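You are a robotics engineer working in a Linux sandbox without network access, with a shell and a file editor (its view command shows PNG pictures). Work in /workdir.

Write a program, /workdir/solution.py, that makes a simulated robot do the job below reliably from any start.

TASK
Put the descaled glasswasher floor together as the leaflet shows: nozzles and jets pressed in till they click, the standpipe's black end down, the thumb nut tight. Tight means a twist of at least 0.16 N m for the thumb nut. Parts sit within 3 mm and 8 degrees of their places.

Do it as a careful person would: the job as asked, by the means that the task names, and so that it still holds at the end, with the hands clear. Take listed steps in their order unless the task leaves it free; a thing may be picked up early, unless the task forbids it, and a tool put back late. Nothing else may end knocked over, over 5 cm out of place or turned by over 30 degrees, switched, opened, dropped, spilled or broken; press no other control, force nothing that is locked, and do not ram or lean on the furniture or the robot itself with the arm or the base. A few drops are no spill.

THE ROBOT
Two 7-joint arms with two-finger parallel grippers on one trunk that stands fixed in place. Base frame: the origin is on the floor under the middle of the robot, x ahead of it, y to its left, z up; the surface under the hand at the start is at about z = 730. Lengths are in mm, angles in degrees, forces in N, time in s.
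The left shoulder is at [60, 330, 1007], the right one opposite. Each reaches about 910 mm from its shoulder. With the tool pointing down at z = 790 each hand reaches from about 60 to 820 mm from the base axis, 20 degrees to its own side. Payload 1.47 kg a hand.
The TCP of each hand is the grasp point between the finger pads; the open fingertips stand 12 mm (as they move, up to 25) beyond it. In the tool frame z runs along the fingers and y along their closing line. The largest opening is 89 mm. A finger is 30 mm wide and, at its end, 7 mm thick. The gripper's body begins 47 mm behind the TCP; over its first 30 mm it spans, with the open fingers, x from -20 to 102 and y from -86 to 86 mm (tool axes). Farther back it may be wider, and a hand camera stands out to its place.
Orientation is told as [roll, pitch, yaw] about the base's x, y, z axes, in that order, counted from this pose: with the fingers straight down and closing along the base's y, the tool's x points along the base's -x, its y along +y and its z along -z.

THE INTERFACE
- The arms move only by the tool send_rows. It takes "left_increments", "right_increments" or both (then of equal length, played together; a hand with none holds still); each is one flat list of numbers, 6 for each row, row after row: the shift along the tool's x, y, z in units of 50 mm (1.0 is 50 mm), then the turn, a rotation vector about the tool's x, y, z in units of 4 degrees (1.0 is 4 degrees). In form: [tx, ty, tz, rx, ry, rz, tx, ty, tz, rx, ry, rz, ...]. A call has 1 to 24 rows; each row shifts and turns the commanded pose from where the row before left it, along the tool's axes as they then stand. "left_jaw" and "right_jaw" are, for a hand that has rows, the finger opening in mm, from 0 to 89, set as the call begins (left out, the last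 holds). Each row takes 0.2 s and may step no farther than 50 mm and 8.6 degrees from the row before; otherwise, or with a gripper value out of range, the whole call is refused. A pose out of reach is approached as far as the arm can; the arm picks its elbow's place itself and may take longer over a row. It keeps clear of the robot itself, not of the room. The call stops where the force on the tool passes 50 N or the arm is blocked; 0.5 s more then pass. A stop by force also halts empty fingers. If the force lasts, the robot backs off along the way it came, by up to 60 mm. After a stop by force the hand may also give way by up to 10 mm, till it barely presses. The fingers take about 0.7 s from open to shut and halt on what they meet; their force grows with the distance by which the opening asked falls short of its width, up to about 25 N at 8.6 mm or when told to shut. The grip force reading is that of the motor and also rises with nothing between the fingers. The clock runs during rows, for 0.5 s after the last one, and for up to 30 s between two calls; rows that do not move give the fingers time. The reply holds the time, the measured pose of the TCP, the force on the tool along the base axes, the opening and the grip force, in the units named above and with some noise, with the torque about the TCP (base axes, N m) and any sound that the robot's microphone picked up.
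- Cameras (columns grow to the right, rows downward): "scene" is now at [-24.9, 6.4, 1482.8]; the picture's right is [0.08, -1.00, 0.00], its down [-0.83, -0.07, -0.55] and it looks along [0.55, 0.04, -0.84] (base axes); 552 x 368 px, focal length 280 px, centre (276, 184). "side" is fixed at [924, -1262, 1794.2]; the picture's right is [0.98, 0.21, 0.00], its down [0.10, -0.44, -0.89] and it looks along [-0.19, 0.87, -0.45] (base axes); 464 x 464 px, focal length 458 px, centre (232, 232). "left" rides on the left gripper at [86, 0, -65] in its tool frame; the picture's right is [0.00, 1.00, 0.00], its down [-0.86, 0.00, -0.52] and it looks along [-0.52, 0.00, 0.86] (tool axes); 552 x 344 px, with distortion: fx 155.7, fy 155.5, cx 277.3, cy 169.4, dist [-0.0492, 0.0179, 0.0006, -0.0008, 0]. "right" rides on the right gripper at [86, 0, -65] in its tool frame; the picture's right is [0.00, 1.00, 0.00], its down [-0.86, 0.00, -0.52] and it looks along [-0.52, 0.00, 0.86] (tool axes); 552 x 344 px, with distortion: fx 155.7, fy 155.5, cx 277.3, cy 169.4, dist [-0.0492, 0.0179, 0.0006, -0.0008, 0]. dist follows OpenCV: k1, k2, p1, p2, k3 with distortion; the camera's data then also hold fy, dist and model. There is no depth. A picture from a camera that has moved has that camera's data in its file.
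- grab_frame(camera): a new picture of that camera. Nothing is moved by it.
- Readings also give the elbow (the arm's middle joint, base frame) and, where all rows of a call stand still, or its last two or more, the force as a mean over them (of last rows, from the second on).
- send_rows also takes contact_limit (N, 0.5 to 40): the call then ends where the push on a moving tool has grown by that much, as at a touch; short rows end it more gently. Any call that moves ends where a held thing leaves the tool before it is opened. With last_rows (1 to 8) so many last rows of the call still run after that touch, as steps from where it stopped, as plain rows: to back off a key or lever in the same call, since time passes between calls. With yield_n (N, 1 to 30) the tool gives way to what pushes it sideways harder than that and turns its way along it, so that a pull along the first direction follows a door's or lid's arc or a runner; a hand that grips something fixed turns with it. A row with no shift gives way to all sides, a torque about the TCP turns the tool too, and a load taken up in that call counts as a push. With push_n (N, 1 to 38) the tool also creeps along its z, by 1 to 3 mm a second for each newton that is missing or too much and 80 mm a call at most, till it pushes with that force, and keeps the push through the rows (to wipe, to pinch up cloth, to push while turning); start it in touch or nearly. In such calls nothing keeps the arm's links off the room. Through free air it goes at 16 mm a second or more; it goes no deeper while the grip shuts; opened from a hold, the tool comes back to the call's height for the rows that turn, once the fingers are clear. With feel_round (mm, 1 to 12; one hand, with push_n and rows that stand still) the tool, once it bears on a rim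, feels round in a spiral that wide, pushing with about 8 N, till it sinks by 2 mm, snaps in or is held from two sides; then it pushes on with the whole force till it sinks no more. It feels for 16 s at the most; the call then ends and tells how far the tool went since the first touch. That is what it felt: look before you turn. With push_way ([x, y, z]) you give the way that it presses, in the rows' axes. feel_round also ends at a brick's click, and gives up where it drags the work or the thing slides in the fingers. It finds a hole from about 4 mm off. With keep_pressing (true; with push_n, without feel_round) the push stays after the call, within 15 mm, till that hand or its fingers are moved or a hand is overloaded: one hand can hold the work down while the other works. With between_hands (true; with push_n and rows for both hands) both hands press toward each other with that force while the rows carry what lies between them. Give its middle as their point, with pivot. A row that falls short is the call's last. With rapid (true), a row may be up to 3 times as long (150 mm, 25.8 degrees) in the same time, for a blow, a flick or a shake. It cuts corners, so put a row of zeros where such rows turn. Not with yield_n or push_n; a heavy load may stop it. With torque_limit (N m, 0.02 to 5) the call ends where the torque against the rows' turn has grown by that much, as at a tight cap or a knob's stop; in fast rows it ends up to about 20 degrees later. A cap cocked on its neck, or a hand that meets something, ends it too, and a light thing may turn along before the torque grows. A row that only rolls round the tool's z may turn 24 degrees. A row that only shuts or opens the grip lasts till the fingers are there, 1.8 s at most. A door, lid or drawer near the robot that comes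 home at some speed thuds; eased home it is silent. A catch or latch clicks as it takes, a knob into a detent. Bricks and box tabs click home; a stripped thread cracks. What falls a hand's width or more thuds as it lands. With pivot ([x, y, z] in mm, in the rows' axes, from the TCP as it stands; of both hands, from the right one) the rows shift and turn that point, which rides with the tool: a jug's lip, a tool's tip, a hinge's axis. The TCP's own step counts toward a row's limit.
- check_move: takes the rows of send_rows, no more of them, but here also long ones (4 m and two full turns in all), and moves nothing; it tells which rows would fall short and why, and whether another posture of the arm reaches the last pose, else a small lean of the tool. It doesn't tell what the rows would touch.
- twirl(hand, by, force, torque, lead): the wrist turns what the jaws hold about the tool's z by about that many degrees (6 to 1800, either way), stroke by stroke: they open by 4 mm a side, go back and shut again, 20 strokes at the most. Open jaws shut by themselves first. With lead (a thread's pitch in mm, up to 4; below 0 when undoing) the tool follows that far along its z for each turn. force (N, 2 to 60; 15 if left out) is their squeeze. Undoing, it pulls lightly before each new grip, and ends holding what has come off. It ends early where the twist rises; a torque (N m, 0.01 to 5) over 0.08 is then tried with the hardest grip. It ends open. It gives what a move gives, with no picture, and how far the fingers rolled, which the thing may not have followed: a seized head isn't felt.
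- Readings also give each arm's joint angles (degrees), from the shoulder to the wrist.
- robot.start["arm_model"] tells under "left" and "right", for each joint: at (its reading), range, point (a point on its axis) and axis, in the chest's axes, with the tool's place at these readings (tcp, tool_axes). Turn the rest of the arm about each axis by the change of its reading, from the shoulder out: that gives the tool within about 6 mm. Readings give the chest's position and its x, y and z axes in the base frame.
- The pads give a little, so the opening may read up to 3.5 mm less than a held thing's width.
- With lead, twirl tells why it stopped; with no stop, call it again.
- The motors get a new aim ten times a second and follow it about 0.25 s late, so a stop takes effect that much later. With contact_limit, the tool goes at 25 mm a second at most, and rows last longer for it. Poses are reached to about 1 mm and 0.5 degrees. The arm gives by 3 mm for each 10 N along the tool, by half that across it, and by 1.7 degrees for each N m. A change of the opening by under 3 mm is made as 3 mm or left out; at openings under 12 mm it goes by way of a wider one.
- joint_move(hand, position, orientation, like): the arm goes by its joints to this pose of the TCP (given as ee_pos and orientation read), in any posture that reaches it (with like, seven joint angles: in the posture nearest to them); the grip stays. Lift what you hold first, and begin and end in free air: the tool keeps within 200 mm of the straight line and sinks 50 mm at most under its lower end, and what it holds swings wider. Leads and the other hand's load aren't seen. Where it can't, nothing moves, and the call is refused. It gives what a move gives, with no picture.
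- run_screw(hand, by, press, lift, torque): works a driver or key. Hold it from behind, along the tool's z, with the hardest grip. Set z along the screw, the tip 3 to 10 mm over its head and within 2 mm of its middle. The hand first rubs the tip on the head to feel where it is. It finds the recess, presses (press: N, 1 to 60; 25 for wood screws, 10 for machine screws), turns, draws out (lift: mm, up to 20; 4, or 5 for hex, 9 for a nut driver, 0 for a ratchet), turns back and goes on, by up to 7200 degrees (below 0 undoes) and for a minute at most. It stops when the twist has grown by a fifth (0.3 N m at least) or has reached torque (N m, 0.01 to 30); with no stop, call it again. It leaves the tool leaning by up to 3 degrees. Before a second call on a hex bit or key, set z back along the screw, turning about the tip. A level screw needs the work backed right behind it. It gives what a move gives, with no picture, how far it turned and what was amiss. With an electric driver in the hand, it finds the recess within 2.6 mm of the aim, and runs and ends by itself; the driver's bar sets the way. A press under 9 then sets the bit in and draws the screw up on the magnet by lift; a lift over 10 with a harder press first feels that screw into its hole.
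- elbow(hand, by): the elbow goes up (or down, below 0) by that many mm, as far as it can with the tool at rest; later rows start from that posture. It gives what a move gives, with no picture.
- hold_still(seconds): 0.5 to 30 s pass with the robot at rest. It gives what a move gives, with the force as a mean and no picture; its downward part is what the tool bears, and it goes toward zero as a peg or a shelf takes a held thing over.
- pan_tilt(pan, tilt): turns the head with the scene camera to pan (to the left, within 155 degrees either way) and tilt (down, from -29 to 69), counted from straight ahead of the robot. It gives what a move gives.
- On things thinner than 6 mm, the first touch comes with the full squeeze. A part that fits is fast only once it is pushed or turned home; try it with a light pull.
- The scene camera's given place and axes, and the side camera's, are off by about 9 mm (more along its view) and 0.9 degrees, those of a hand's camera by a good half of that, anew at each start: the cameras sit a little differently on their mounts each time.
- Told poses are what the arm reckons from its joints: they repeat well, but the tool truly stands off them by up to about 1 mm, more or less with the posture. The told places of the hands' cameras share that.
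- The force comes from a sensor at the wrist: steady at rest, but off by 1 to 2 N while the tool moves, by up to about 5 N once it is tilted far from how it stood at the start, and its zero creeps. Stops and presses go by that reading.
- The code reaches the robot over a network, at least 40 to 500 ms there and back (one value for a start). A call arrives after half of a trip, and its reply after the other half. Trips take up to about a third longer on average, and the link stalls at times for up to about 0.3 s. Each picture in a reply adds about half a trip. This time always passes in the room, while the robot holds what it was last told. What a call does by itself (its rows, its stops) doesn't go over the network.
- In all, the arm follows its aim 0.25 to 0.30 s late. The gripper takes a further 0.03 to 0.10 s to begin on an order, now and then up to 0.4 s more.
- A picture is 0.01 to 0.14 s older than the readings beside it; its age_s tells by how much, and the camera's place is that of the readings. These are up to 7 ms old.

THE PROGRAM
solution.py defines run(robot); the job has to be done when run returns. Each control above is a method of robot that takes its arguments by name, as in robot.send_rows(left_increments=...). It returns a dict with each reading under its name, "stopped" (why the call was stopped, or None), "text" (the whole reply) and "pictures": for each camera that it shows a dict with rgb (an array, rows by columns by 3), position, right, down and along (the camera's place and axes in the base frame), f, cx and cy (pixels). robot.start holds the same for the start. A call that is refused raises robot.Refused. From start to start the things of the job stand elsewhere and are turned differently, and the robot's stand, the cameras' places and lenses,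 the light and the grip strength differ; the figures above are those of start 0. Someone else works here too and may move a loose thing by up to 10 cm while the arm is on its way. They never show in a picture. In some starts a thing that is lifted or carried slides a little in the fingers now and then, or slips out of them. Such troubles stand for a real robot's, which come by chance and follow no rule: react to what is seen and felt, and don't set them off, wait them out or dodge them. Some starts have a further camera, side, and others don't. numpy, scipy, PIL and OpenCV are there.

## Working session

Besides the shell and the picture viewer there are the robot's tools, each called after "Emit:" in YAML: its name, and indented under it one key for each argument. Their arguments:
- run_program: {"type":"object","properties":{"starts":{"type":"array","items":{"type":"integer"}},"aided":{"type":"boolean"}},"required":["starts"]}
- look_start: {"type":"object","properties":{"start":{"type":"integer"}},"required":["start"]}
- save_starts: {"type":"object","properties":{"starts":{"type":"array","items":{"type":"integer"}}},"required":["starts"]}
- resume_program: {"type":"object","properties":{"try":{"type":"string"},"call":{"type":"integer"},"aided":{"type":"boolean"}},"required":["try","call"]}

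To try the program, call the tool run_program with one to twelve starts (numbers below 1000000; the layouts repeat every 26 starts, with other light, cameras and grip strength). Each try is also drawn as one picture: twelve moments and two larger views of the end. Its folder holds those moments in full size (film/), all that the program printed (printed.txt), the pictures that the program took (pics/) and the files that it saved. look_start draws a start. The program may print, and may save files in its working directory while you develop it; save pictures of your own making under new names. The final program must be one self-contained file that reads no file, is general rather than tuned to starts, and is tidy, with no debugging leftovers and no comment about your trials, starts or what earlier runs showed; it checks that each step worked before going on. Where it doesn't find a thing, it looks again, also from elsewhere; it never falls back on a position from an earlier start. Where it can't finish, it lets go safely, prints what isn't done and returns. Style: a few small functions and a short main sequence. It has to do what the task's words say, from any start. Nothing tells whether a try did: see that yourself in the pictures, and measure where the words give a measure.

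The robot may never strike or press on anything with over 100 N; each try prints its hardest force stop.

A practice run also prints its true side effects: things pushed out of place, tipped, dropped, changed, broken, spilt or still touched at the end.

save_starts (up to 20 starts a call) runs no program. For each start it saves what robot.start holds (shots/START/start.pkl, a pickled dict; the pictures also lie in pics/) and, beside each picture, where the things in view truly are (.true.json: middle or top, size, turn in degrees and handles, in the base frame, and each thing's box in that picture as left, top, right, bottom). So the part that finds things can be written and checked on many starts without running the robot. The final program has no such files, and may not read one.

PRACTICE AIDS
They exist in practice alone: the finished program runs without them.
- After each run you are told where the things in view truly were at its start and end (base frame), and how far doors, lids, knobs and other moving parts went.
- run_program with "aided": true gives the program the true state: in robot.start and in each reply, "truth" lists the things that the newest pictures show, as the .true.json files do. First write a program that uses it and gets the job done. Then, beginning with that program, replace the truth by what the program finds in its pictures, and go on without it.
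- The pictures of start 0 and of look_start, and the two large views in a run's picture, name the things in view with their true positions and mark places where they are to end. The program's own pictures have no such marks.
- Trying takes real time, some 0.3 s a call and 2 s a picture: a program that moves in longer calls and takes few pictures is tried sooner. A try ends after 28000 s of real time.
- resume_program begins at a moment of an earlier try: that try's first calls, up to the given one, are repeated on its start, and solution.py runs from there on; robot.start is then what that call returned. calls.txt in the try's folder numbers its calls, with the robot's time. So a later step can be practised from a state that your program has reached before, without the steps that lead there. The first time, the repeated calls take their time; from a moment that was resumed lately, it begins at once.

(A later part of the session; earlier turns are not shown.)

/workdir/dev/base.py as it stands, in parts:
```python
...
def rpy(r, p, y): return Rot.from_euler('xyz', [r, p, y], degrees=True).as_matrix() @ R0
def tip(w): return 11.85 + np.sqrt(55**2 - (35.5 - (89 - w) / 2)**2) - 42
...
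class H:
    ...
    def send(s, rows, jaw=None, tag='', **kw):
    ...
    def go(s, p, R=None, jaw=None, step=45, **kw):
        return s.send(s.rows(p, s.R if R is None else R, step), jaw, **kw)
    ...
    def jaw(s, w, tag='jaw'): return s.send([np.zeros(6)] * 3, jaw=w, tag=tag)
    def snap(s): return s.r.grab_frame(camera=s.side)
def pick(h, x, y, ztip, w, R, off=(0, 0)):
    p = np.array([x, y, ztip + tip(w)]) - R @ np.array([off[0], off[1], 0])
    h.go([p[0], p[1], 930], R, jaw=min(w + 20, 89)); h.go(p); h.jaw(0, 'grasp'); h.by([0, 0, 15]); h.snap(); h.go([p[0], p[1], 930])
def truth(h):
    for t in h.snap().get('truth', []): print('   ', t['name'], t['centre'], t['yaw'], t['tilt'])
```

View /tmp/a.png

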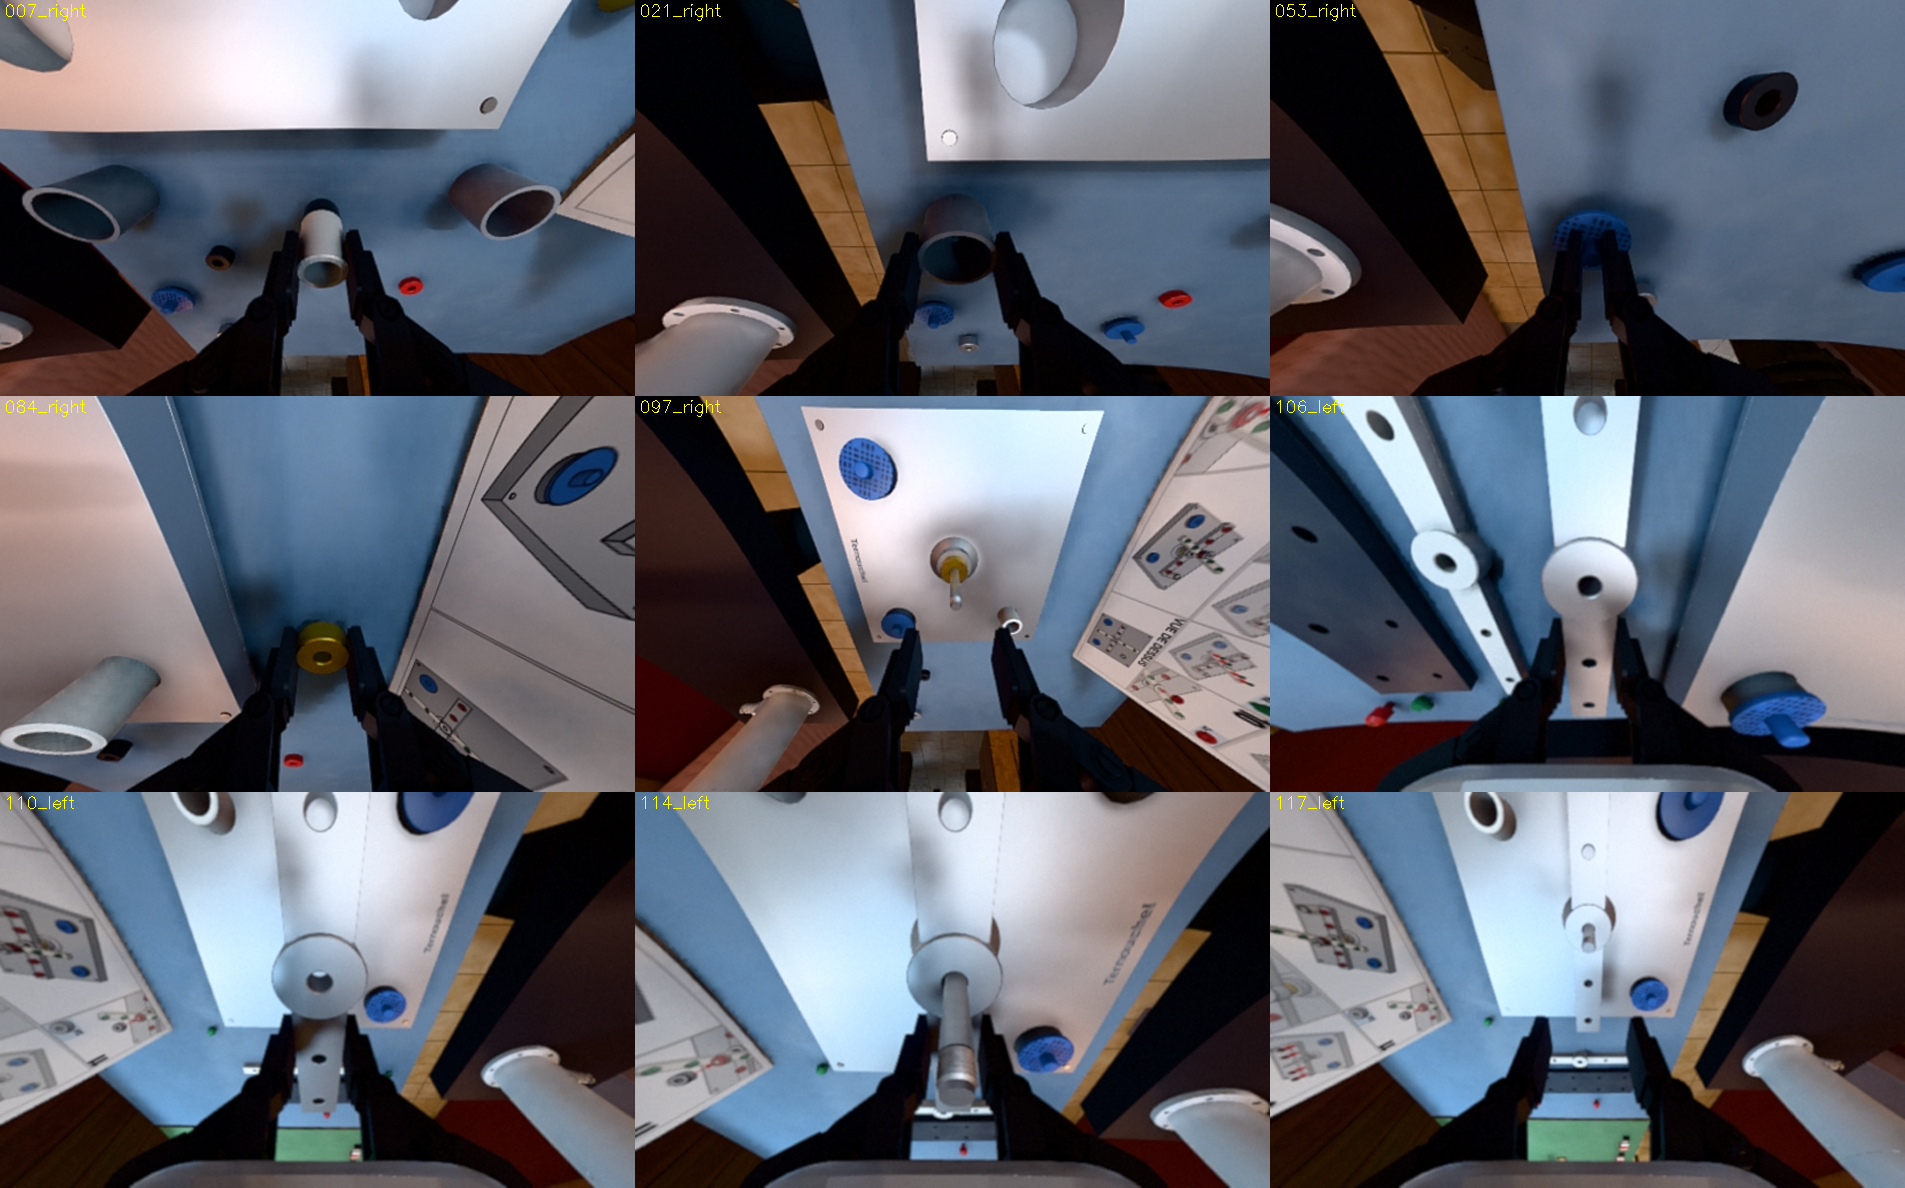

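```bash
cd /workdir; ls; ls dev runs; cat dev/base.py; cat dev/ex4.py
```

```text
alltruth.txt
dev
pics
runs
shots
solution.py
start0
dev:
base.py
ex1.py
ex2.py
ex3.py
ex4.py
fit.py
t1.py
t2.py
t3.py
t4.py
vt.py

runs:
003_start11
004_start0
005_start0
006_start0
007_start0
import time, pickle
import numpy as np, cv2
from scipy.spatial.transform import Rotation as Rot
np.set_printoptions(precision=2, suppress=True, linewidth=200)
R0 = np.diag([-1.0, 1.0, -1.0])
def rpy(r, p, y): return Rot.from_euler('xyz', [r, p, y], degrees=True).as_matrix() @ R0
def tip(w): return 11.85 + np.sqrt(55**2 - (35.5 - (89 - w) / 2)**2) - 42
UP = np.array([0, 0, 1.])
class H:
    def __init__(s, robot, side):
        s.r, s.side = robot, side
        s.take(robot.start if side + '_ee_pos' in robot.start else robot.hold_still(seconds=0.5)); s.sync()
    def sync(s): s.p, s.R, s.n = s.mp.copy(), s.mR.copy(), 1
    def take(s, rep):
        s.rep = rep
        s.mp = np.array(rep[s.side + '_ee_pos'], float)
        s.mR = rpy(*rep[s.side + '_orientation'])
        return rep
    def rows(s, p, R, step=45, turn=8):
        p = np.array(p, float)
        rv = Rot.from_matrix(s.R.T @ R).as_rotvec(degrees=True)
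        n = int(max(1, np.ceil(np.linalg.norm(p - s.p) / step), np.ceil(np.linalg.norm(rv) / turn)))
        out = []
        for i in range(n):
            Ri = s.R @ Rot.from_rotvec(rv * i / n, degrees=True).as_matrix()
            out.append(np.r_[Ri.T @ (p - s.p) / n / 50, rv / n / 4])
        return out
    def show(s, tag):
        rep = s.rep
        extra = [l for l in rep['text'].split('\n') if not l.startswith(('left_', 'right_', 'chest', 'head', 'clock')) and 'joints allow' not in l]
        print(tag, s.side[0], rep['clock'], s.mp, rep[s.side + '_orientation'], 'F', rep[s.side + '_contact_force'], 'T', rep[s.side+'_ft_torque'], 'w', rep[s.side + '_opening'], rep[s.side+'_grasp_force'], 'J', [int(j) for j in rep[s.side+'_joint angles']], extra or '')
    def send(s, rows, jaw=None, tag='', **kw):
        for i in range(0, len(rows), 24):
            a = {s.side + '_increments': [float(x) for x in np.ravel(rows[i:i + 24])]}
            if jaw is not None: a[s.side + '_jaw'] = float(jaw)
            rep = s.take(s.r.send_rows(**a, **kw))
            for r in rows[i:i+24]:
                s.p = s.p + s.R @ r[:3] * 50; s.R = s.R @ Rot.from_rotvec(r[3:] * 4, degrees=True).as_matrix()
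            if tag or rep['stopped'] or 'reach' in rep['text']: s.show(tag)
            if rep['stopped'] or np.linalg.norm(s.mp - s.p) > 4 and not kw or 'push_n' in kw or 'yield_n' in kw: s.sync(); break
            if not kw and np.linalg.norm(rep[s.side + '_contact_force']) < 3:
                s.n += 1; g = max(1 / s.n, 0.1)
                s.p = s.p + g * (s.mp - s.p)
                s.R = s.R @ Rot.from_rotvec(g * Rot.from_matrix(s.R.T @ s.mR).as_rotvec()).as_matrix()
        return rep
    def go(s, p, R=None, jaw=None, step=45, **kw):
        return s.send(s.rows(p, s.R if R is None else R, step), jaw, **kw)
    def by(s, d, **kw): return s.go(s.p + np.array(d, float), **kw)
    def jaw(s, w, tag='jaw'): return s.send([np.zeros(6)] * 3, jaw=w, tag=tag)
    def snap(s): return s.r.grab_frame(camera=s.side)
def pick(h, x, y, ztip, w, R, off=(0, 0)):
    p = np.array([x, y, ztip + tip(w)]) - R @ np.array([off[0], off[1], 0])
    h.go([p[0], p[1], 930], R, jaw=min(w + 20, 89)); h.go(p); h.jaw(0, 'grasp'); h.by([0, 0, 15]); h.snap(); h.go([p[0], p[1], 930])
def truth(h):
    for t in h.snap().get('truth', []): print('   ', t['name'], t['centre'], t['yaw'], t['tilt'])
def run(robot):
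    L, R = H(robot, 'left'), H(robot, 'right')
    L.go([400, 450, 1000], rpy(0,0,90))
    def put(x, y, z0, z1, w, Rm, lim=8):
        R.go([x, y, 930], Rm); R.go([x, y, z0 + tip(w)], tag='above')
        rep = R.go([x, y, z1 - 3 + tip(w)], step=3, contact_limit=lim, tag='down')
        print('short by', R.mp[2] - tip(w) - z1)
        if R.mp[2] - tip(w) - z1 > 2:
            R.send([np.zeros(6)] * 2, push_n=10, feel_round=4, tag='feel')
            R.go([R.p[0], R.p[1], z1 - 3 + tip(w)], step=3, contact_limit=lim, tag='down')
            print('short by', R.mp[2] - tip(w) - z1)
        R.jaw(w + 14); R.go([x, y, 930])
    Rm = rpy(0, 0, -90)
    pick(R, 506.2, -170, 768, 30, Rm); put(549.3, -40.5, 765+38+4, 737+38, 30, Rm)
    pick(R, 340, -155, 760, 48, Rm); put(379.4, 149.3, 765+30+4, 737+30, 48, Rm)
    pick(R, 643, -157, 760, 48, Rm); put(379.4+2, -50.7+1.5, 765+30+4, 737+30, 48, Rm)
    pick(R, 311.2, -318.5, 743, 14, Rm); put(379.4, 149.3, 777+13+4, 771+13, 14, Rm)
    pick(R, 591, -375, 743, 14, Rm); put(379.4-1.5, -50.7+1.5, 777+13+4, 771+13, 14, Rm)
    pick(R, 662.3, -33.7, 733, 32, Rm); put(464.35, 49.3, 868+3+4, 785+3, 32, Rm)
    truth(R)
    R.go([400, -400, 1000])
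    Rm = rpy(0, 0, 180-3)
    L.go([400, 450, 1000], Rm)
    pick(L, 472.3-45, 265.9+45*0.0524, 733, 28, Rm)
    L.go([464.35, 49.3+45, 930], rpy(0, 0, 90), tag='over')
    L.go([464.35, 49.3+45, 868+3+4+tip(28)], tag='above'); L.snap()
    L.go([464.35, 49.3+45, 800+tip(28)], step=3, contact_limit=6, tag='down'); L.snap()
    if L.mp[2] > 850:
        L.send([np.zeros(6)] * 2, push_n=8, feel_round=4, tag='feel')
        L.go([L.p[0], L.p[1], 800+tip(28)], step=3, contact_limit=6, tag='down')
    L.jaw(50); L.by([0,0,100]); truth(L)
```

```bash
cd /workdir; cat dev/vt.py; cat dev/fit.py; cat dev/t4.py; tail -30 runs/007_start0/calls.txt | cut -c1-200
```

```text
import json, numpy as np, cv2
def load(path):
    c=json.load(open(path.replace('.png','.json')))
    c={k:(np.array(v) if isinstance(v,list) else v) for k,v in c.items()}
    c['rgb']=cv2.imread(path)[...,::-1].copy()
    return c
def proj(c,P):
    d=np.asarray(P,float)-c['position']
    z=d@c['along']; x=d@c['right']/z; y=d@c['down']/z
    k1,k2,p1,p2,k3=c.get('dist',[0]*5)
    r2=x*x+y*y; g=1+k1*r2+k2*r2**2+k3*r2**3
    xd=x*g+2*p1*x*y+p2*(r2+2*x*x); yd=y*g+p1*(r2+2*y*y)+2*p2*x*y
    return np.stack([c['f']*xd+c['cx'],c.get('fy',c['f'])*yd+c['cy']],-1)
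def rect(c,o,u,v,w,h,s):
    a,b=np.meshgrid(np.arange(w*s)/s,np.arange(h*s)/s)
    P=np.array(o)+a[...,None]*np.array(u)+b[...,None]*np.array(v)
    m=proj(c,P).astype(np.float32)
    return cv2.remap(c['rgb'],m[...,0],m[...,1],cv2.INTER_CUBIC)
def save(p,im): cv2.imwrite(p,im[...,::-1])
def montage(paths,out,cols=3,s=1.0,crop=None):
    ims=[]
    for p in paths:
        im=cv2.imread(p)
        if crop: im=im[crop[1]:crop[3],crop[0]:crop[2]]
        im=cv2.resize(im,None,fx=s,fy=s,interpolation=cv2.INTER_CUBIC)
        cv2.putText(im,p.split('/')[-1][:-4],(4,16),0,0.55,(0,255,255),1)
        ims.append(im)
    h=max(i.shape[0] for i in ims); w=max(i.shape[1] for i in ims)
    ims=[cv2.copyMakeBorder(i,0,h-i.shape[0],0,w-i.shape[1],0) for i in ims]
    while len(ims)%cols: ims.append(np.zeros_like(ims[0]))
    cv2.imwrite(out,np.vstack([np.hstack(ims[i:i+cols]) for i in range(0,len(ims),cols)]))
from vt import *
from scipy.optimize import least_squares
from scipy.spatial.transform import Rotation as Rot
from scipy import ndimage as ndi
def corr(c, he):
    A=np.stack([c['right'],c['down'],c['along']],1)
    B=A@Rot.from_rotvec(he[3:6],degrees=True).as_matrix()
    d=dict(c); d['position']=c['position']+A@he[:3]; d['right'],d['down'],d['along']=B.T
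    if len(he)>6: d['f']=c['f']*(1+he[6]/100); d['fy']=c['fy']*(1+he[6]/100)
    return d
def circle(c,r,n=48):
    a=np.arange(n)*2*np.pi/n
    u=np.stack([np.cos(a),np.sin(a),0*a],1)
    return np.array(c)+r*u, np.stack([-np.sin(a),np.cos(a),0*a],1)
def line(a,b,n=40):
    a,b=np.array(a,float),np.array(b,float)
    t=np.linspace(0.03,0.97,n)[:,None]
    return a+t*(b-a), np.tile((b-a)/np.linalg.norm(b-a),(n,1))
def cat(L): return np.vstack([l[0] for l in L]),np.vstack([l[1] for l in L])
def place(m,x,y,yaw):
    R=Rot.from_euler('z',yaw,degrees=True).as_matrix()
    return m[0]@R.T+[x,y,0], m[1]@R.T
def find_edges(c,P,T,rng,thr=4):
    if 'sm' not in c: raise
    uv=proj(c,P); t=proj(c,P+0.5*T)-uv; t/=np.linalg.norm(t,axis=1)[:,None]+1e-9
    n=np.stack([t[:,1],-t[:,0]],1)
    s=np.arange(-rng-1,rng+1.01,0.25)
    prof=0
    for k in (-1,0,1):
        q=(uv[:,None]+s[None,:,None]*n[:,None]+k*t[:,None]).astype(np.float32)
        prof=prof+cv2.remap(c['sm'],q[...,0],q[...,1],cv2.INTER_LINEAR)/3
    g=np.linalg.norm(prof[:,4:]-prof[:,:-4],axis=2); s=s[2:-2]
    i=np.argmax((g*np.exp(-0.5*(s/rng)**2))[:,1:-1],1)+1; r=np.arange(len(P))
    for _ in range(3):
        i=np.clip(i+(g[r,i+1]>g[r,i])*1-(g[r,i-1]>g[r,i])*1,1,len(s)-2)
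    a,b,d=g[r,i-1],g[r,i],g[r,i+1]
    off=s[i]+0.25*np.clip(0.5*(a-d)/np.minimum(a-2*b+d,-1e-6),-1,1)
    dd=P-c['position']
    ok=(b>thr)&(uv[:,0]>8)&(uv[:,0]<544)&(uv[:,1]>8)&(uv[:,1]<336)&(dd@c['along']>0.45*np.linalg.norm(dd,axis=1))
    return uv+off[:,None]*n,n,ok*np.minimum(b/20,1)
def prep(c):
    c['sm']=cv2.GaussianBlur(c['rgb'].astype(np.float32),(0,0),0.7); return c
def floor_model(g):
    a,b,r,c,d,r2,rb,W,D=g
    z=765
    C=[[-W,-D,z],[W,-D,z],[W,D,z],[-W,D,z]]
    return cat([line(C[i],C[(i+1)%4]) for i in range(4)]+[circle([a,b,z],r),circle([-a,b,z],r),circle([c,d,z],r2,32),circle([0,0,z],rb)])
def overlay(c,P,s=3,crop=None):
    im=cv2.resize(c['rgb'],None,fx=s,fy=s,interpolation=cv2.INTER_CUBIC)
    for u,v in (proj(c,P)+0.5)*s-0.5:
        if abs(u)<5000 and abs(v)<5000: cv2.circle(im,(int(round(u)),int(round(v))),1,(255,255,0),-1)
    return im
from fit import *
import pickle
np.set_printoptions(precision=2,suppress=True,linewidth=200)
V=pickle.load(open('/tmp/V.pkl','rb'))
def arm_model(g):
    L,W,z,a,b,r,R,zh=g
    m=[line([-L,-W,z],[-R-3,-W,z],14),line([R+3,-W,z],[L,-W,z],14),line([-L,W,z],[-R-3,W,z],14),line([R+3,W,z],[L,W,z],14),line([L,-W,z],[L,W,z],6),line([-L,-W,z],[-L,W,z],6)]
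    m+=[circle([d,0,z],r,16) for d in (-b,-a,a,b)]+[circle([0,0,zh],R,24),circle([0,0,zh],5.5,16)]
    return cat(m)
for name,x in (('wash',[472.2,265.9,-3,135,15,744,58,115,4.5,22,748]),('rinse',[481.2,343,1,135,10,743,55,112,3.5,17,747])):
    x=np.array(x,float)
    W=[c for c in V if np.linalg.norm(c['position'][:2]-x[:2])<170 and c['position'][2]<1000 and 'left' in c['name']]
    print([c['name'] for c in W])
    for rng in (3,2,1.5,1.5):
        P,T=place(arm_model(x[3:]),*x[:3])
        E=[find_edges(c,P,T,rng) for c in W]
        def res(y):
            P,T=place(arm_model(y[3:]),*y[:3])
            return np.concatenate([w*np.sum((proj(c,P)-m)*n,1) for c,(m,n,w) in zip(W,E)])
        r=least_squares(res,x,loss='cauchy',f_scale=0.3); x=r.x
    print(name,x)
montage([f'../runs/007_start0/pics/{n}.png' for n in ('007_right','021_right','053_right','084_right','097_right','106_left','110_left','114_left','117_left')],'/tmp/a.png',3,1.15)
63 121.7 s send_rows
64 123.1 s send_rows
65 123.4 s grab_frame
66 125.3 s send_rows
67 127.2 s send_rows
68 128.2 s send_rows
69 133.9 s send_rows
70 135.6 s send_rows
71 142.2 s send_rows
72 143.6 s send_rows
73 145.2 s send_rows
74 146.7 s send_rows
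75 146.9 s grab_frame
76 150.1 s send_rows
77 153.1 s send_rows
78 155.0 s send_rows
79 156.6 s send_rows
80 158.2 s send_rows
81 159.4 s send_rows
82 159.7 s grab_frame
83 161.4 s send_rows
84 164.6 s send_rows
85 165.7 s send_rows
86 166.0 s grab_frame
87 171.8 s send_rows
88 172.8 s send_rows
89 173.1 s grab_frame
90 175.7 s send_rows
91 177.1 s send_rows
92 177.4 s grab_frame
```

View /workdir/start0/pics/000_scene.png

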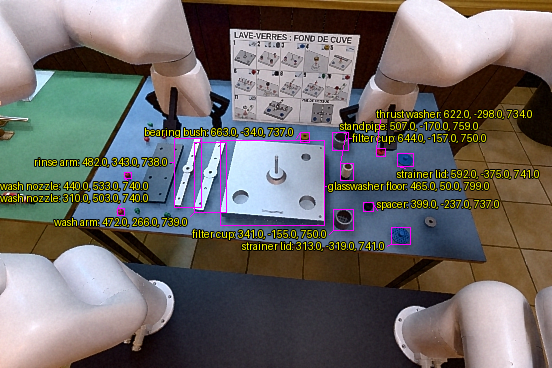

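```bash
cd /workdir; ls runs/007_start0 runs/007_start0/pics runs/007_start0/film | head -80; cat runs/007_start0/printed.txt | tail -40 | cut -c1-250
```

```text
runs/007_start0:
calls.txt
film
film.png
pics
printed.txt
solution.py

runs/007_start0/film:
00_0s.png
01_13s.png
02_31s.png
03_41s.png
04_53s.png
05_70s.png
06_83s.png
07_103s.png
08_117s.png
09_134s.png
10_158s.png
11_178s.png

runs/007_start0/pics:
000_left.json
000_left.png
000_right.json
000_right.png
000_scene.json
000_scene.png
000_side.json
000_side.png
007_right.json
007_right.png
021_right.json
021_right.png
036_right.json
036_right.png
053_right.json
053_right.png
067_right.json
067_right.png
084_right.json
084_right.png
097_right.json
097_right.png
106_left.json
106_left.png
110_left.json
110_left.png
114_left.json
114_left.png
117_left.json
117_left.png
short by 8.497273212056598
jaw r 145.2 [464.2  49.6 820.9] [0.5, 0.3, -89.4] F [0.5, -0.4, 0.5] T [0.06, 0.09, 0.0] w 45.6 0.1 J [68, 29, -28, 107, 18, 47, -59] 
    glasswasher floor [465.0, 50.0, 799.0] -90.0 0
    filter cup [379.0, 150.0, 757.0] -19.0 0
    strainer lid [379.0, 150.0, 781.0] 163.0 0
    filter cup [380.0, -51.0, 757.0] -60.0 0
    strainer lid [379.0, -51.0, 781.0] 155.0 0
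    standpipe [550.0, -40.0, 766.0] 12.0 0
    bearing bush [465.0, 49.0, 792.0] 74.0 0
    wash arm [472.0, 266.0, 739.0] -3.0 0
    spacer [399.0, -237.0, 737.0] 19.0 0
    rinse arm [482.0, 343.0, 738.0] 1.0 0
    thrust washer [622.0, -298.0, 734.0] -62.0 0
    wash nozzle [440.0, 533.0, 740.0] 162.0 0
    wash nozzle [619.0, 470.0, 740.0] 173.0 180
    wash nozzle [310.0, 503.0, 740.0] -26.0 0
    wash nozzle [597.0, 524.0, 740.0] -41.0 0
    rinse jet [314.0, 362.0, 737.0] -102.0 90
grasp l 158.2 [427.2 268.6 756.6] [0.0, -0.1, 176.9] F [0.5, 0.2, 0.2] T [-0.03, -0.06, 0.02] w 30.0 24.3 J [3, 8, 6, 149, -2, 22, 8] 
over l 164.6 [464.2  94.2 929.2] [0.0, 0.0, 90.4] F [0.2, 0.4, -1.7] T [0.02, 0.05, 0.02] w 30.0 25.0 J [17, 2, 12, 121, 0, 56, -59] 
above l 165.7 [464.3  95.2 898.5] [0.0, -0.1, 90.4] F [0.5, 0.3, -1.6] T [0.04, 0.09, 0.02] w 30.0 25.7 J [17, 4, 12, 123, -1, 52, -58] 
down l 171.8 [464.9  95.  827.6] [0.0, 0.0, 90.4] F [0.3, 0.2, -1.7] T [0.03, 0.04, 0.01] w 30.0 25.0 J [18, 11, 12, 127, -3, 40, -56] 
down l 172.8 [465.2  94.8 826.7] [0.0, 0.2, 90.3] F [-0.9, 1.0, 2.6] T [-0.06, 0.11, -0.04] w 30.0 24.6 J [17, 12, 12, 127, -3, 40, -56] 
jaw l 175.7 [465.1  94.8 826.7] [0.0, 0.1, 90.4] F [0.2, 0.2, -0.1] T [-0.03, 0.05, 0.01] w 49.5 0.1 J [17, 12, 12, 127, -3, 40, -56] 
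    glasswasher floor [465.0, 50.0, 799.0] -90.0 0
    filter cup [379.0, 150.0, 757.0] -19.0 0
    strainer lid [379.0, 150.0, 781.0] 163.0 0
    filter cup [380.0, -51.0, 757.0] -60.0 0
    strainer lid [379.0, -51.0, 781.0] 155.0 0
    standpipe [550.0, -40.0, 766.0] 12.0 0
    bearing bush [465.0, 49.0, 792.0] 74.0 0
    wash arm [466.0, 50.0, 809.0] -90.0 0
    spacer [399.0, -237.0, 737.0] 19.0 0
    rinse arm [482.0, 343.0, 738.0] 1.0 0
    thrust washer [622.0, -298.0, 734.0] -62.0 0
    wash nozzle [440.0, 533.0, 740.0] 162.0 0
    wash nozzle [310.0, 503.0, 740.0] -26.0 0
    rinse jet [653.0, 241.0, 737.0] 62.0 90
    thumb nut [361.0, -411.0, 738.0] -83.0 0
    leaflet [822.0, 30.0, 863.0] -90.0 0
```

```bash
cd /workdir/dev; cat > ex5.py <<'EOF'
def run(robot):
    L, R = H(robot, 'left'), H(robot, 'right')
    Rm = rpy(0, 0, 90)
    def put(x, y, z0, z1, w, Rm, lim=6):
        L.go([x, y, 930], Rm); L.go([x, y, z0 + tip(w)], tag='above'); L.snap()
        rep = L.go([x, y, z1 - 3 + tip(w)], step=3, contact_limit=lim, tag='down')
        print('short by', L.mp[2] - tip(w) - z1)
        if L.mp[2] - tip(w) - z1 > 5:
            L.send([np.zeros(6)] * 2, push_n=10, feel_round=4, tag='feel')
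            print('short by', L.mp[2] - tip(w) - z1)
        for f in (10, 15, 20, 25, 30):
            rep = L.send([np.zeros(6)] * 6, push_n=f, tag='push%d' % f)
            print('short by', L.mp[2] - tip(w) - z1)
            if 'click' in rep['text']: print(rep['text']); break
        L.snap()
        L.jaw(w + 14); L.go([x, y, 930]); truth(L)
    pick(L, 440, 533, 741, 18, Rm); put(464.35, 49.3 + 60, 814 + 11 + 4, 817, 18, Rm)
    pick(L, 310, 503, 741, 18, Rm); put(464.35, 49.3 + 115, 814 + 11 + 4, 817, 18, Rm)
    pick(L, 597, 524, 741, 18, Rm); put(464.35+1.5, 49.3 - 115 + 1, 814 + 11 + 4, 817, 18, Rm)
EOF
cat base.py ex5.py > ../solution.py
```

```text
(no output)
```

Emit:
resume_program:
  try: "007_start0"
  call: 92
  aided: true

```text
start 0: the program ran to its end; ended at 295 s after 58 calls; force stops 0; side effects: none; picture: runs/008_start0/film.png
truly, at the start (base frame, mm): glasswasher floor middle [465.0, 50.0, 799.0], turned -90.0 degrees; filter cup middle [341.0, -155.0, 750.0], turned -20.0 degrees; strainer lid middle [313.0, -319.0, 741.0], turned 163.0 degrees; filter cup middle [644.0, -157.0, 750.0], turned -60.0 degrees; strainer lid middle [592.0, -375.0, 741.0], turned 153.0 degrees; standpipe middle [507.0, -170.0, 759.0], turned 11.0 degrees; bearing bush middle [663.0, -34.0, 737.0], turned 78.0 degrees; wash arm middle [472.0, 266.0, 739.0], turned -3.0 degrees; spacer middle [399.0, -237.0, 737.0], turned 19.0 degrees; rinse arm middle [482.0, 343.0, 738.0], turned 1.0 degrees; thrust washer middle [622.0, -298.0, 734.0], turned -62.0 degrees; wash nozzle middle [440.0, 533.0, 740.0], turned 162.0 degrees; wash nozzle middle [619.0, 470.0, 740.0], turned 173.0 degrees; wash nozzle middle [310.0, 503.0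, 740.0], turned -26.0 degrees; wash nozzle middle [597.0, 524.0, 740.0], turned -41.0 degrees; rinse jet middle [314.0, 362.0, 737.0], turned -102.0 degrees
truly, at the end (base frame, mm): glasswasher floor middle [465.0, 50.0, 799.0], turned -90.0 degrees; filter cup middle [379.0, 150.0, 757.0], turned -19.0 degrees; strainer lid middle [379.0, 150.0, 781.0], turned 163.0 degrees; filter cup middle [380.0, -51.0, 757.0], turned -60.0 degrees; strainer lid middle [379.0, -51.0, 781.0], turned 155.0 degrees; standpipe middle [550.0, -40.0, 766.0], turned 12.0 degrees; bearing bush middle [465.0, 50.0, 792.0], turned 72.0 degrees; wash arm middle [465.0, 50.0, 809.0], turned -92.0 degrees; spacer middle [399.0, -237.0, 737.0], turned 19.0 degrees; rinse arm middle [482.0, 343.0, 738.0], turned 1.0 degrees; thrust washer middle [622.0, -298.0, 734.0], turned -62.0 degrees; wash nozzle middle [470.0, 165.0, 816.0], turned -25.0 degrees; wash nozzle middle [461.0, -57.0, 824.0], turned -39.0 degrees; rinse jet middle [653.0, 241.0, 737.0], turned 62.0 degrees; thumb nut middle [361.0, -411.0, 738.0], turned -83.0 degrees; leaflet middle [822.0, 30.0, 863.0], turned -90.0 degrees
0] -90.0 0
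    spacer [399.0, -237.0, 737.0] 19.0 0
    rinse arm [482.0, 343.0, 738.0] 1.0 0
    thrust washer [622.0, -298.0, 734.0] -62.0 0
    wash nozzle [505.0, 39.0, 775.0] -130.0 180
    wash nozzle [619.0, 470.0, 740.0] 173.0 180
    wash nozzle [465.0, 164.0, 816.0] -22.0 1
    wash nozzle [597.0, 524.0, 740.0] -41.0 0
    rinse jet [314.0, 362.0, 737.0] -102.0 90
grasp l 267.4 [596.5 523.  765.2] [0.0, 0.0, 90.1] F [0.6, 0.6, 0.0] T [-0.1, 0.1, 0.02] w 18.0 24.8 J [-13, 34, -7, 103, 6, 41, -113] 
above l 276.6 [466.4 -63.9 854.6] [0.0, 0.0, 90.1] F [0.9, 0.5, -0.3] T [-0.07, 0.13, 0.02] w 18.0 24.9 J [31, 25, 14, 102, -7, 52, -40] 
down l 279.1 [467.2 -63.1 842.5] [-0.2, 0.0, 90.2] F [0.8, 1.6, 4.3] T [-0.02, 0.1, 0.01] w 18.0 25.0 J [31, 26, 14, 103, -8, 50, -40] 
short by 0.6499999999999773
push10 l 281.1 [468.8 -63.4 841.7] [-0.4, 0.0, 90.2] F [0.1, 3.5, 10.6] T [0.09, 0.13, 0.02] w 18.0 24.9 J [31, 27, 13, 103, -8, 50, -40] 
short by -0.14999999999997726
push15 l 283.1 [469.  -66.1 839.8] [-0.6, 0.3, 90.1] F [0.8, 0.9, 13.0] T [-0.01, 0.14, 0.01] w 18.0 24.7 J [31, 27, 13, 103, -8, 49, -40] 
short by -2.050000000000068
push20 l 285.1 [469.4 -70.  834.1] [-0.9, 0.9, 90.0] F [0.2, -2.8, 18.1] T [-0.12, 0.17, 0.05] w 18.0 24.9 J [32, 28, 14, 103, -8, 48, -40] 
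short by -7.75
push25 l 287.2 [470.8 -70.1 830.1] [-1.0, 1.0, 90.0] F [0.2, -1.0, 24.2] T [-0.05, 0.22, 0.05] w 18.0 25.4 J [32, 28, 13, 103, -8, 47, -39] 
short by -11.75
push30 l 289.2 [471.7 -70.1 829.4] [-1.0, 0.9, 90.2] F [-0.5, 0.5, 29.3] T [0.08, 0.28, 0.1] w 18.0 24.7 J [32, 28, 13, 103, -8, 47, -39] 
short by -12.450000000000045
jaw l 292.3 [473.7 -69.9 833.5] [-1.3, 1.0, 90.1] F [1.0, 1.2, 1.6] T [-0.06, 0.13, -0.02] w 31.5 0.0 J [31, 28, 13, 103, -9, 48, -39] 
    glasswasher floor [465.0, 50.0, 799.0] -90.0 0
    filter cup [379.0, 150.0, 757.0] -19.0 0
    strainer lid [379.0, 150.0, 781.0] 163.0 0
    filter cup [380.0, -51.0, 757.0] -60.0 0
    strainer lid [379.0, -51.0, 781.0] 155.0 0
    standpipe [550.0, -40.0, 766.0] 12.0 0
    bearing bush [465.0, 50.0, 792.0] 72.0 0
    wash arm [465.0, 50.0, 809.0] -92.0 0
    spacer [399.0, -237.0, 737.0] 19.0 0
    rinse arm [482.0, 343.0, 738.0] 1.0 0
    thrust washer [622.0, -298.0, 734.0] -62.0 0
    wash nozzle [505.0, 39.0, 775.0] -130.0 180
    wash nozzle [619.0, 470.0, 740.0] 173.0 180
    wash nozzle [470.0, 165.0, 816.0] -25.0 0
    wash nozzle [461.0, -57.0, 824.0] -39.0 0
    rinse jet [314.0, 362.0, 737.0] -102.0 90
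```

```bash
cd /workdir; grep -v '^    ' runs/008_start0/printed.txt | cut -c1-260; grep -n 'nozzle\|wash arm' runs/008_start0/printed.txt; ls runs/008_start0/pics | grep png
```

```text
grasp l 185.3 [441.  534.  766.3] [0.0, 0.1, 89.9] F [0.3, 0.3, -0.2] T [-0.05, 0.06, 0.02] w 18.0 25.5 J [-9, 15, -17, 136, 9, 29, -125] 
above l 194.0 [463.8 108.9 853.7] [0.0, -0.1, 89.8] F [0.6, 0.3, -0.4] T [-0.05, 0.11, 0.02] w 18.0 24.7 J [16, 7, 12, 128, -2, 44, -59] 
down l 196.2 [465.  108.8 847.7] [0.0, -0.1, 89.9] F [0.4, 0.6, 0.8] T [-0.06, 0.1, 0.01] w 18.0 25.4 J [16, 8, 12, 128, -2, 43, -59] ["stopped in row 5 (left hand): the force on the tool changed by as much as was asked; the commanded pose now lies on the row'
short by 5.850000000000023
feel l 213.6 [467.  108.9 843.4] [0.0, 0.6, 89.9] F [-0.8, 7.7, 9.0] T [0.16, 0.07, -0.01] w 18.0 24.7 J [15, 9, 12, 128, -2, 42, -60] ['the left tool went since the first touch: [1.9, 0.1, -4.0]']
short by 1.5499999999999545
push10 l 215.8 [467.4 108.7 843.3] [-0.1, 0.6, 90.0] F [0.5, 7.9, 8.4] T [0.17, 0.01, 0.02] w 18.0 24.8 J [15, 9, 12, 128, -2, 42, -60] 
short by 1.4499999999999318
push15 l 217.8 [468.5 108.5 843.1] [-0.3, 0.7, 89.9] F [-0.5, 8.1, 14.8] T [0.14, 0.05, 0.0] w 18.0 24.6 J [15, 9, 12, 128, -2, 42, -60] 
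short by 1.25
push20 l 219.8 [469.6 107.9 842.3] [-0.6, 0.8, 90.0] F [-0.5, 8.9, 19.0] T [0.14, 0.04, 0.0] w 18.0 24.6 J [15, 9, 12, 128, -2, 41, -60] 
short by 0.4499999999999318
push25 l 221.8 [470.3 104.2 836.9] [-0.6, 1.3, 89.6] F [-2.6, 4.9, 25.0] T [-0.06, 0.22, -0.05] w 18.0 25.3 J [15, 10, 12, 128, -2, 40, -60] 
short by -4.9500000000000455
push30 l 223.8 [470.8 104.2 836.7] [-0.6, 1.5, 89.5] F [-2.6, 6.3, 28.8] T [-0.17, 0.32, -0.12] w 18.0 25.1 J [15, 10, 12, 128, -1, 40, -60] 
short by -5.149999999999977
jaw l 227.2 [470.8 103.8 836.8] [0.0, 1.0, 89.7] F [1.0, 1.4, 2.7] T [-0.06, 0.1, 0.02] w 31.5 0.1 J [15, 10, 12, 127, -2, 41, -60] 
grasp l 236.0 [310.1 503.4 765.3] [0.0, 0.3, 89.8] F [0.5, 0.5, -0.2] T [-0.07, 0.08, 0.01] w 17.7 25.7 J [-2, -4, -33, 162, -6, 21, -120] 
above l 243.1 [465.4 164.  853.1] [0.1, -0.1, 90.0] F [0.6, 0.6, 0.0] T [-0.1, 0.09, 0.02] w 17.7 24.7 J [13, 3, 8, 133, 0, 43, -67] 
down l 245.6 [466.  164.1 842.2] [0.2, -0.1, 90.0] F [0.6, 0.9, 1.4] T [-0.05, 0.06, 0.01] w 17.7 24.9 J [13, 5, 8, 133, -1, 41, -66] ["stopped in row 5 (left hand): the force on the tool changed by as much as was asked; the commanded pose now lies on the row'
short by 0.35000000000002274
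push10 l 247.6 [467.5 164.  841.3] [-0.1, -0.1, 90.1] F [0.3, 2.4, 9.1] T [-0.04, 0.1, 0.0] w 17.7 25.2 J [13, 5, 8, 133, -1, 41, -66] 
short by -0.5500000000000682
push15 l 249.6 [468.2 164.  837.5] [-0.2, 0.0, 90.0] F [0.6, 1.2, 9.8] T [-0.06, 0.04, 0.02] w 17.7 24.6 J [13, 5, 8, 133, -1, 40, -66] 
short by -4.350000000000023
push20 l 251.6 [470.2 164.2 832. ] [-0.7, 0.2, 90.1] F [0.5, 3.5, 19.0] T [-0.1, 0.07, 0.01] w 17.7 24.3 J [13, 6, 8, 133, -1, 39, -66] ['heard: snap']
short by -9.850000000000023
push25 l 253.6 [471.3 164.2 830.2] [-0.6, 0.3, 90.0] F [-0.1, 4.5, 23.7] T [-0.16, 0.17, -0.05] w 17.7 25.2 J [13, 7, 8, 133, -1, 38, -67] 
short by -11.649999999999977
push30 l 255.7 [472.  164.4 829.9] [-0.7, 0.5, 89.9] F [-0.9, 6.2, 29.2] T [-0.22, 0.26, -0.16] w 17.7 24.5 J [13, 7, 8, 133, -1, 38, -67] 
short by -11.950000000000045
jaw l 259.2 [473.  164.6 833.7] [-0.7, 0.5, 89.9] F [0.5, 0.5, 0.1] T [-0.1, 0.09, 0.01] w 32.1 0.0 J [13, 6, 8, 133, -1, 39, -67] 
grasp l 267.4 [596.5 523.  765.2] [0.0, 0.0, 90.1] F [0.6, 0.6, 0.0] T [-0.1, 0.1, 0.02] w 18.0 24.8 J [-13, 34, -7, 103, 6, 41, -113] 
above l 276.6 [466.4 -63.9 854.6] [0.0, 0.0, 90.1] F [0.9, 0.5, -0.3] T [-0.07, 0.13, 0.02] w 18.0 24.9 J [31, 25, 14, 102, -7, 52, -40] 
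down l 279.1 [467.2 -63.1 842.5] [-0.2, 0.0, 90.2] F [0.8, 1.6, 4.3] T [-0.02, 0.1, 0.01] w 18.0 25.0 J [31, 26, 14, 103, -8, 50, -40] 
short by 0.6499999999999773
push10 l 281.1 [468.8 -63.4 841.7] [-0.4, 0.0, 90.2] F [0.1, 3.5, 10.6] T [0.09, 0.13, 0.02] w 18.0 24.9 J [31, 27, 13, 103, -8, 50, -40] 
short by -0.14999999999997726
push15 l 283.1 [469.  -66.1 839.8] [-0.6, 0.3, 90.1] F [0.8, 0.9, 13.0] T [-0.01, 0.14, 0.01] w 18.0 24.7 J [31, 27, 13, 103, -8, 49, -40] 
short by -2.050000000000068
push20 l 285.1 [469.4 -70.  834.1] [-0.9, 0.9, 90.0] F [0.2, -2.8, 18.1] T [-0.12, 0.17, 0.05] w 18.0 24.9 J [32, 28, 14, 103, -8, 48, -40] 
short by -7.75
push25 l 287.2 [470.8 -70.1 830.1] [-1.0, 1.0, 90.0] F [0.2, -1.0, 24.2] T [-0.05, 0.22, 0.05] w 18.0 25.4 J [32, 28, 13, 103, -8, 47, -39] 
short by -11.75
push30 l 289.2 [471.7 -70.1 829.4] [-1.0, 0.9, 90.2] F [-0.5, 0.5, 29.3] T [0.08, 0.28, 0.1] w 18.0 24.7 J [32, 28, 13, 103, -8, 47, -39] 
short by -12.450000000000045
jaw l 292.3 [473.7 -69.9 833.5] [-1.3, 1.0, 90.1] F [1.0, 1.2, 1.6] T [-0.06, 0.13, -0.02] w 31.5 0.0 J [31, 28, 13, 103, -9, 48, -39] 
25:    wash arm [465.0, 50.0, 809.0] -91.0 0
29:    wash nozzle [505.0, 39.0, 775.0] -130.0 180
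30:    wash nozzle [619.0, 470.0, 740.0] 173.0 180
31:    wash nozzle [310.0, 503.0, 740.0] -26.0 0
32:    wash nozzle [597.0, 524.0, 740.0] -41.0 0
56:    wash arm [466.0, 49.0, 809.0] -90.0 0
60:    wash nozzle [505.0, 39.0, 775.0] -130.0 180
61:    wash nozzle [619.0, 470.0, 740.0] 173.0 180
62:    wash nozzle [465.0, 164.0, 816.0] -22.0 1
63:    wash nozzle [597.0, 524.0, 740.0] -41.0 0
87:    wash arm [465.0, 50.0, 809.0] -92.0 0
91:    wash nozzle [505.0, 39.0, 775.0] -130.0 180
92:    wash nozzle [619.0, 470.0, 740.0] 173.0 180
93:    wash nozzle [470.0, 165.0, 816.0] -25.0 0
94:    wash nozzle [461.0, -57.0, 824.0] -39.0 0
118_left.png
124_left.png
129_left.png
138_left.png
142_left.png
147_left.png
152_left.png
160_left.png
163_left.png
168_left.png
173_left.png
181_left.png
184_left.png
```

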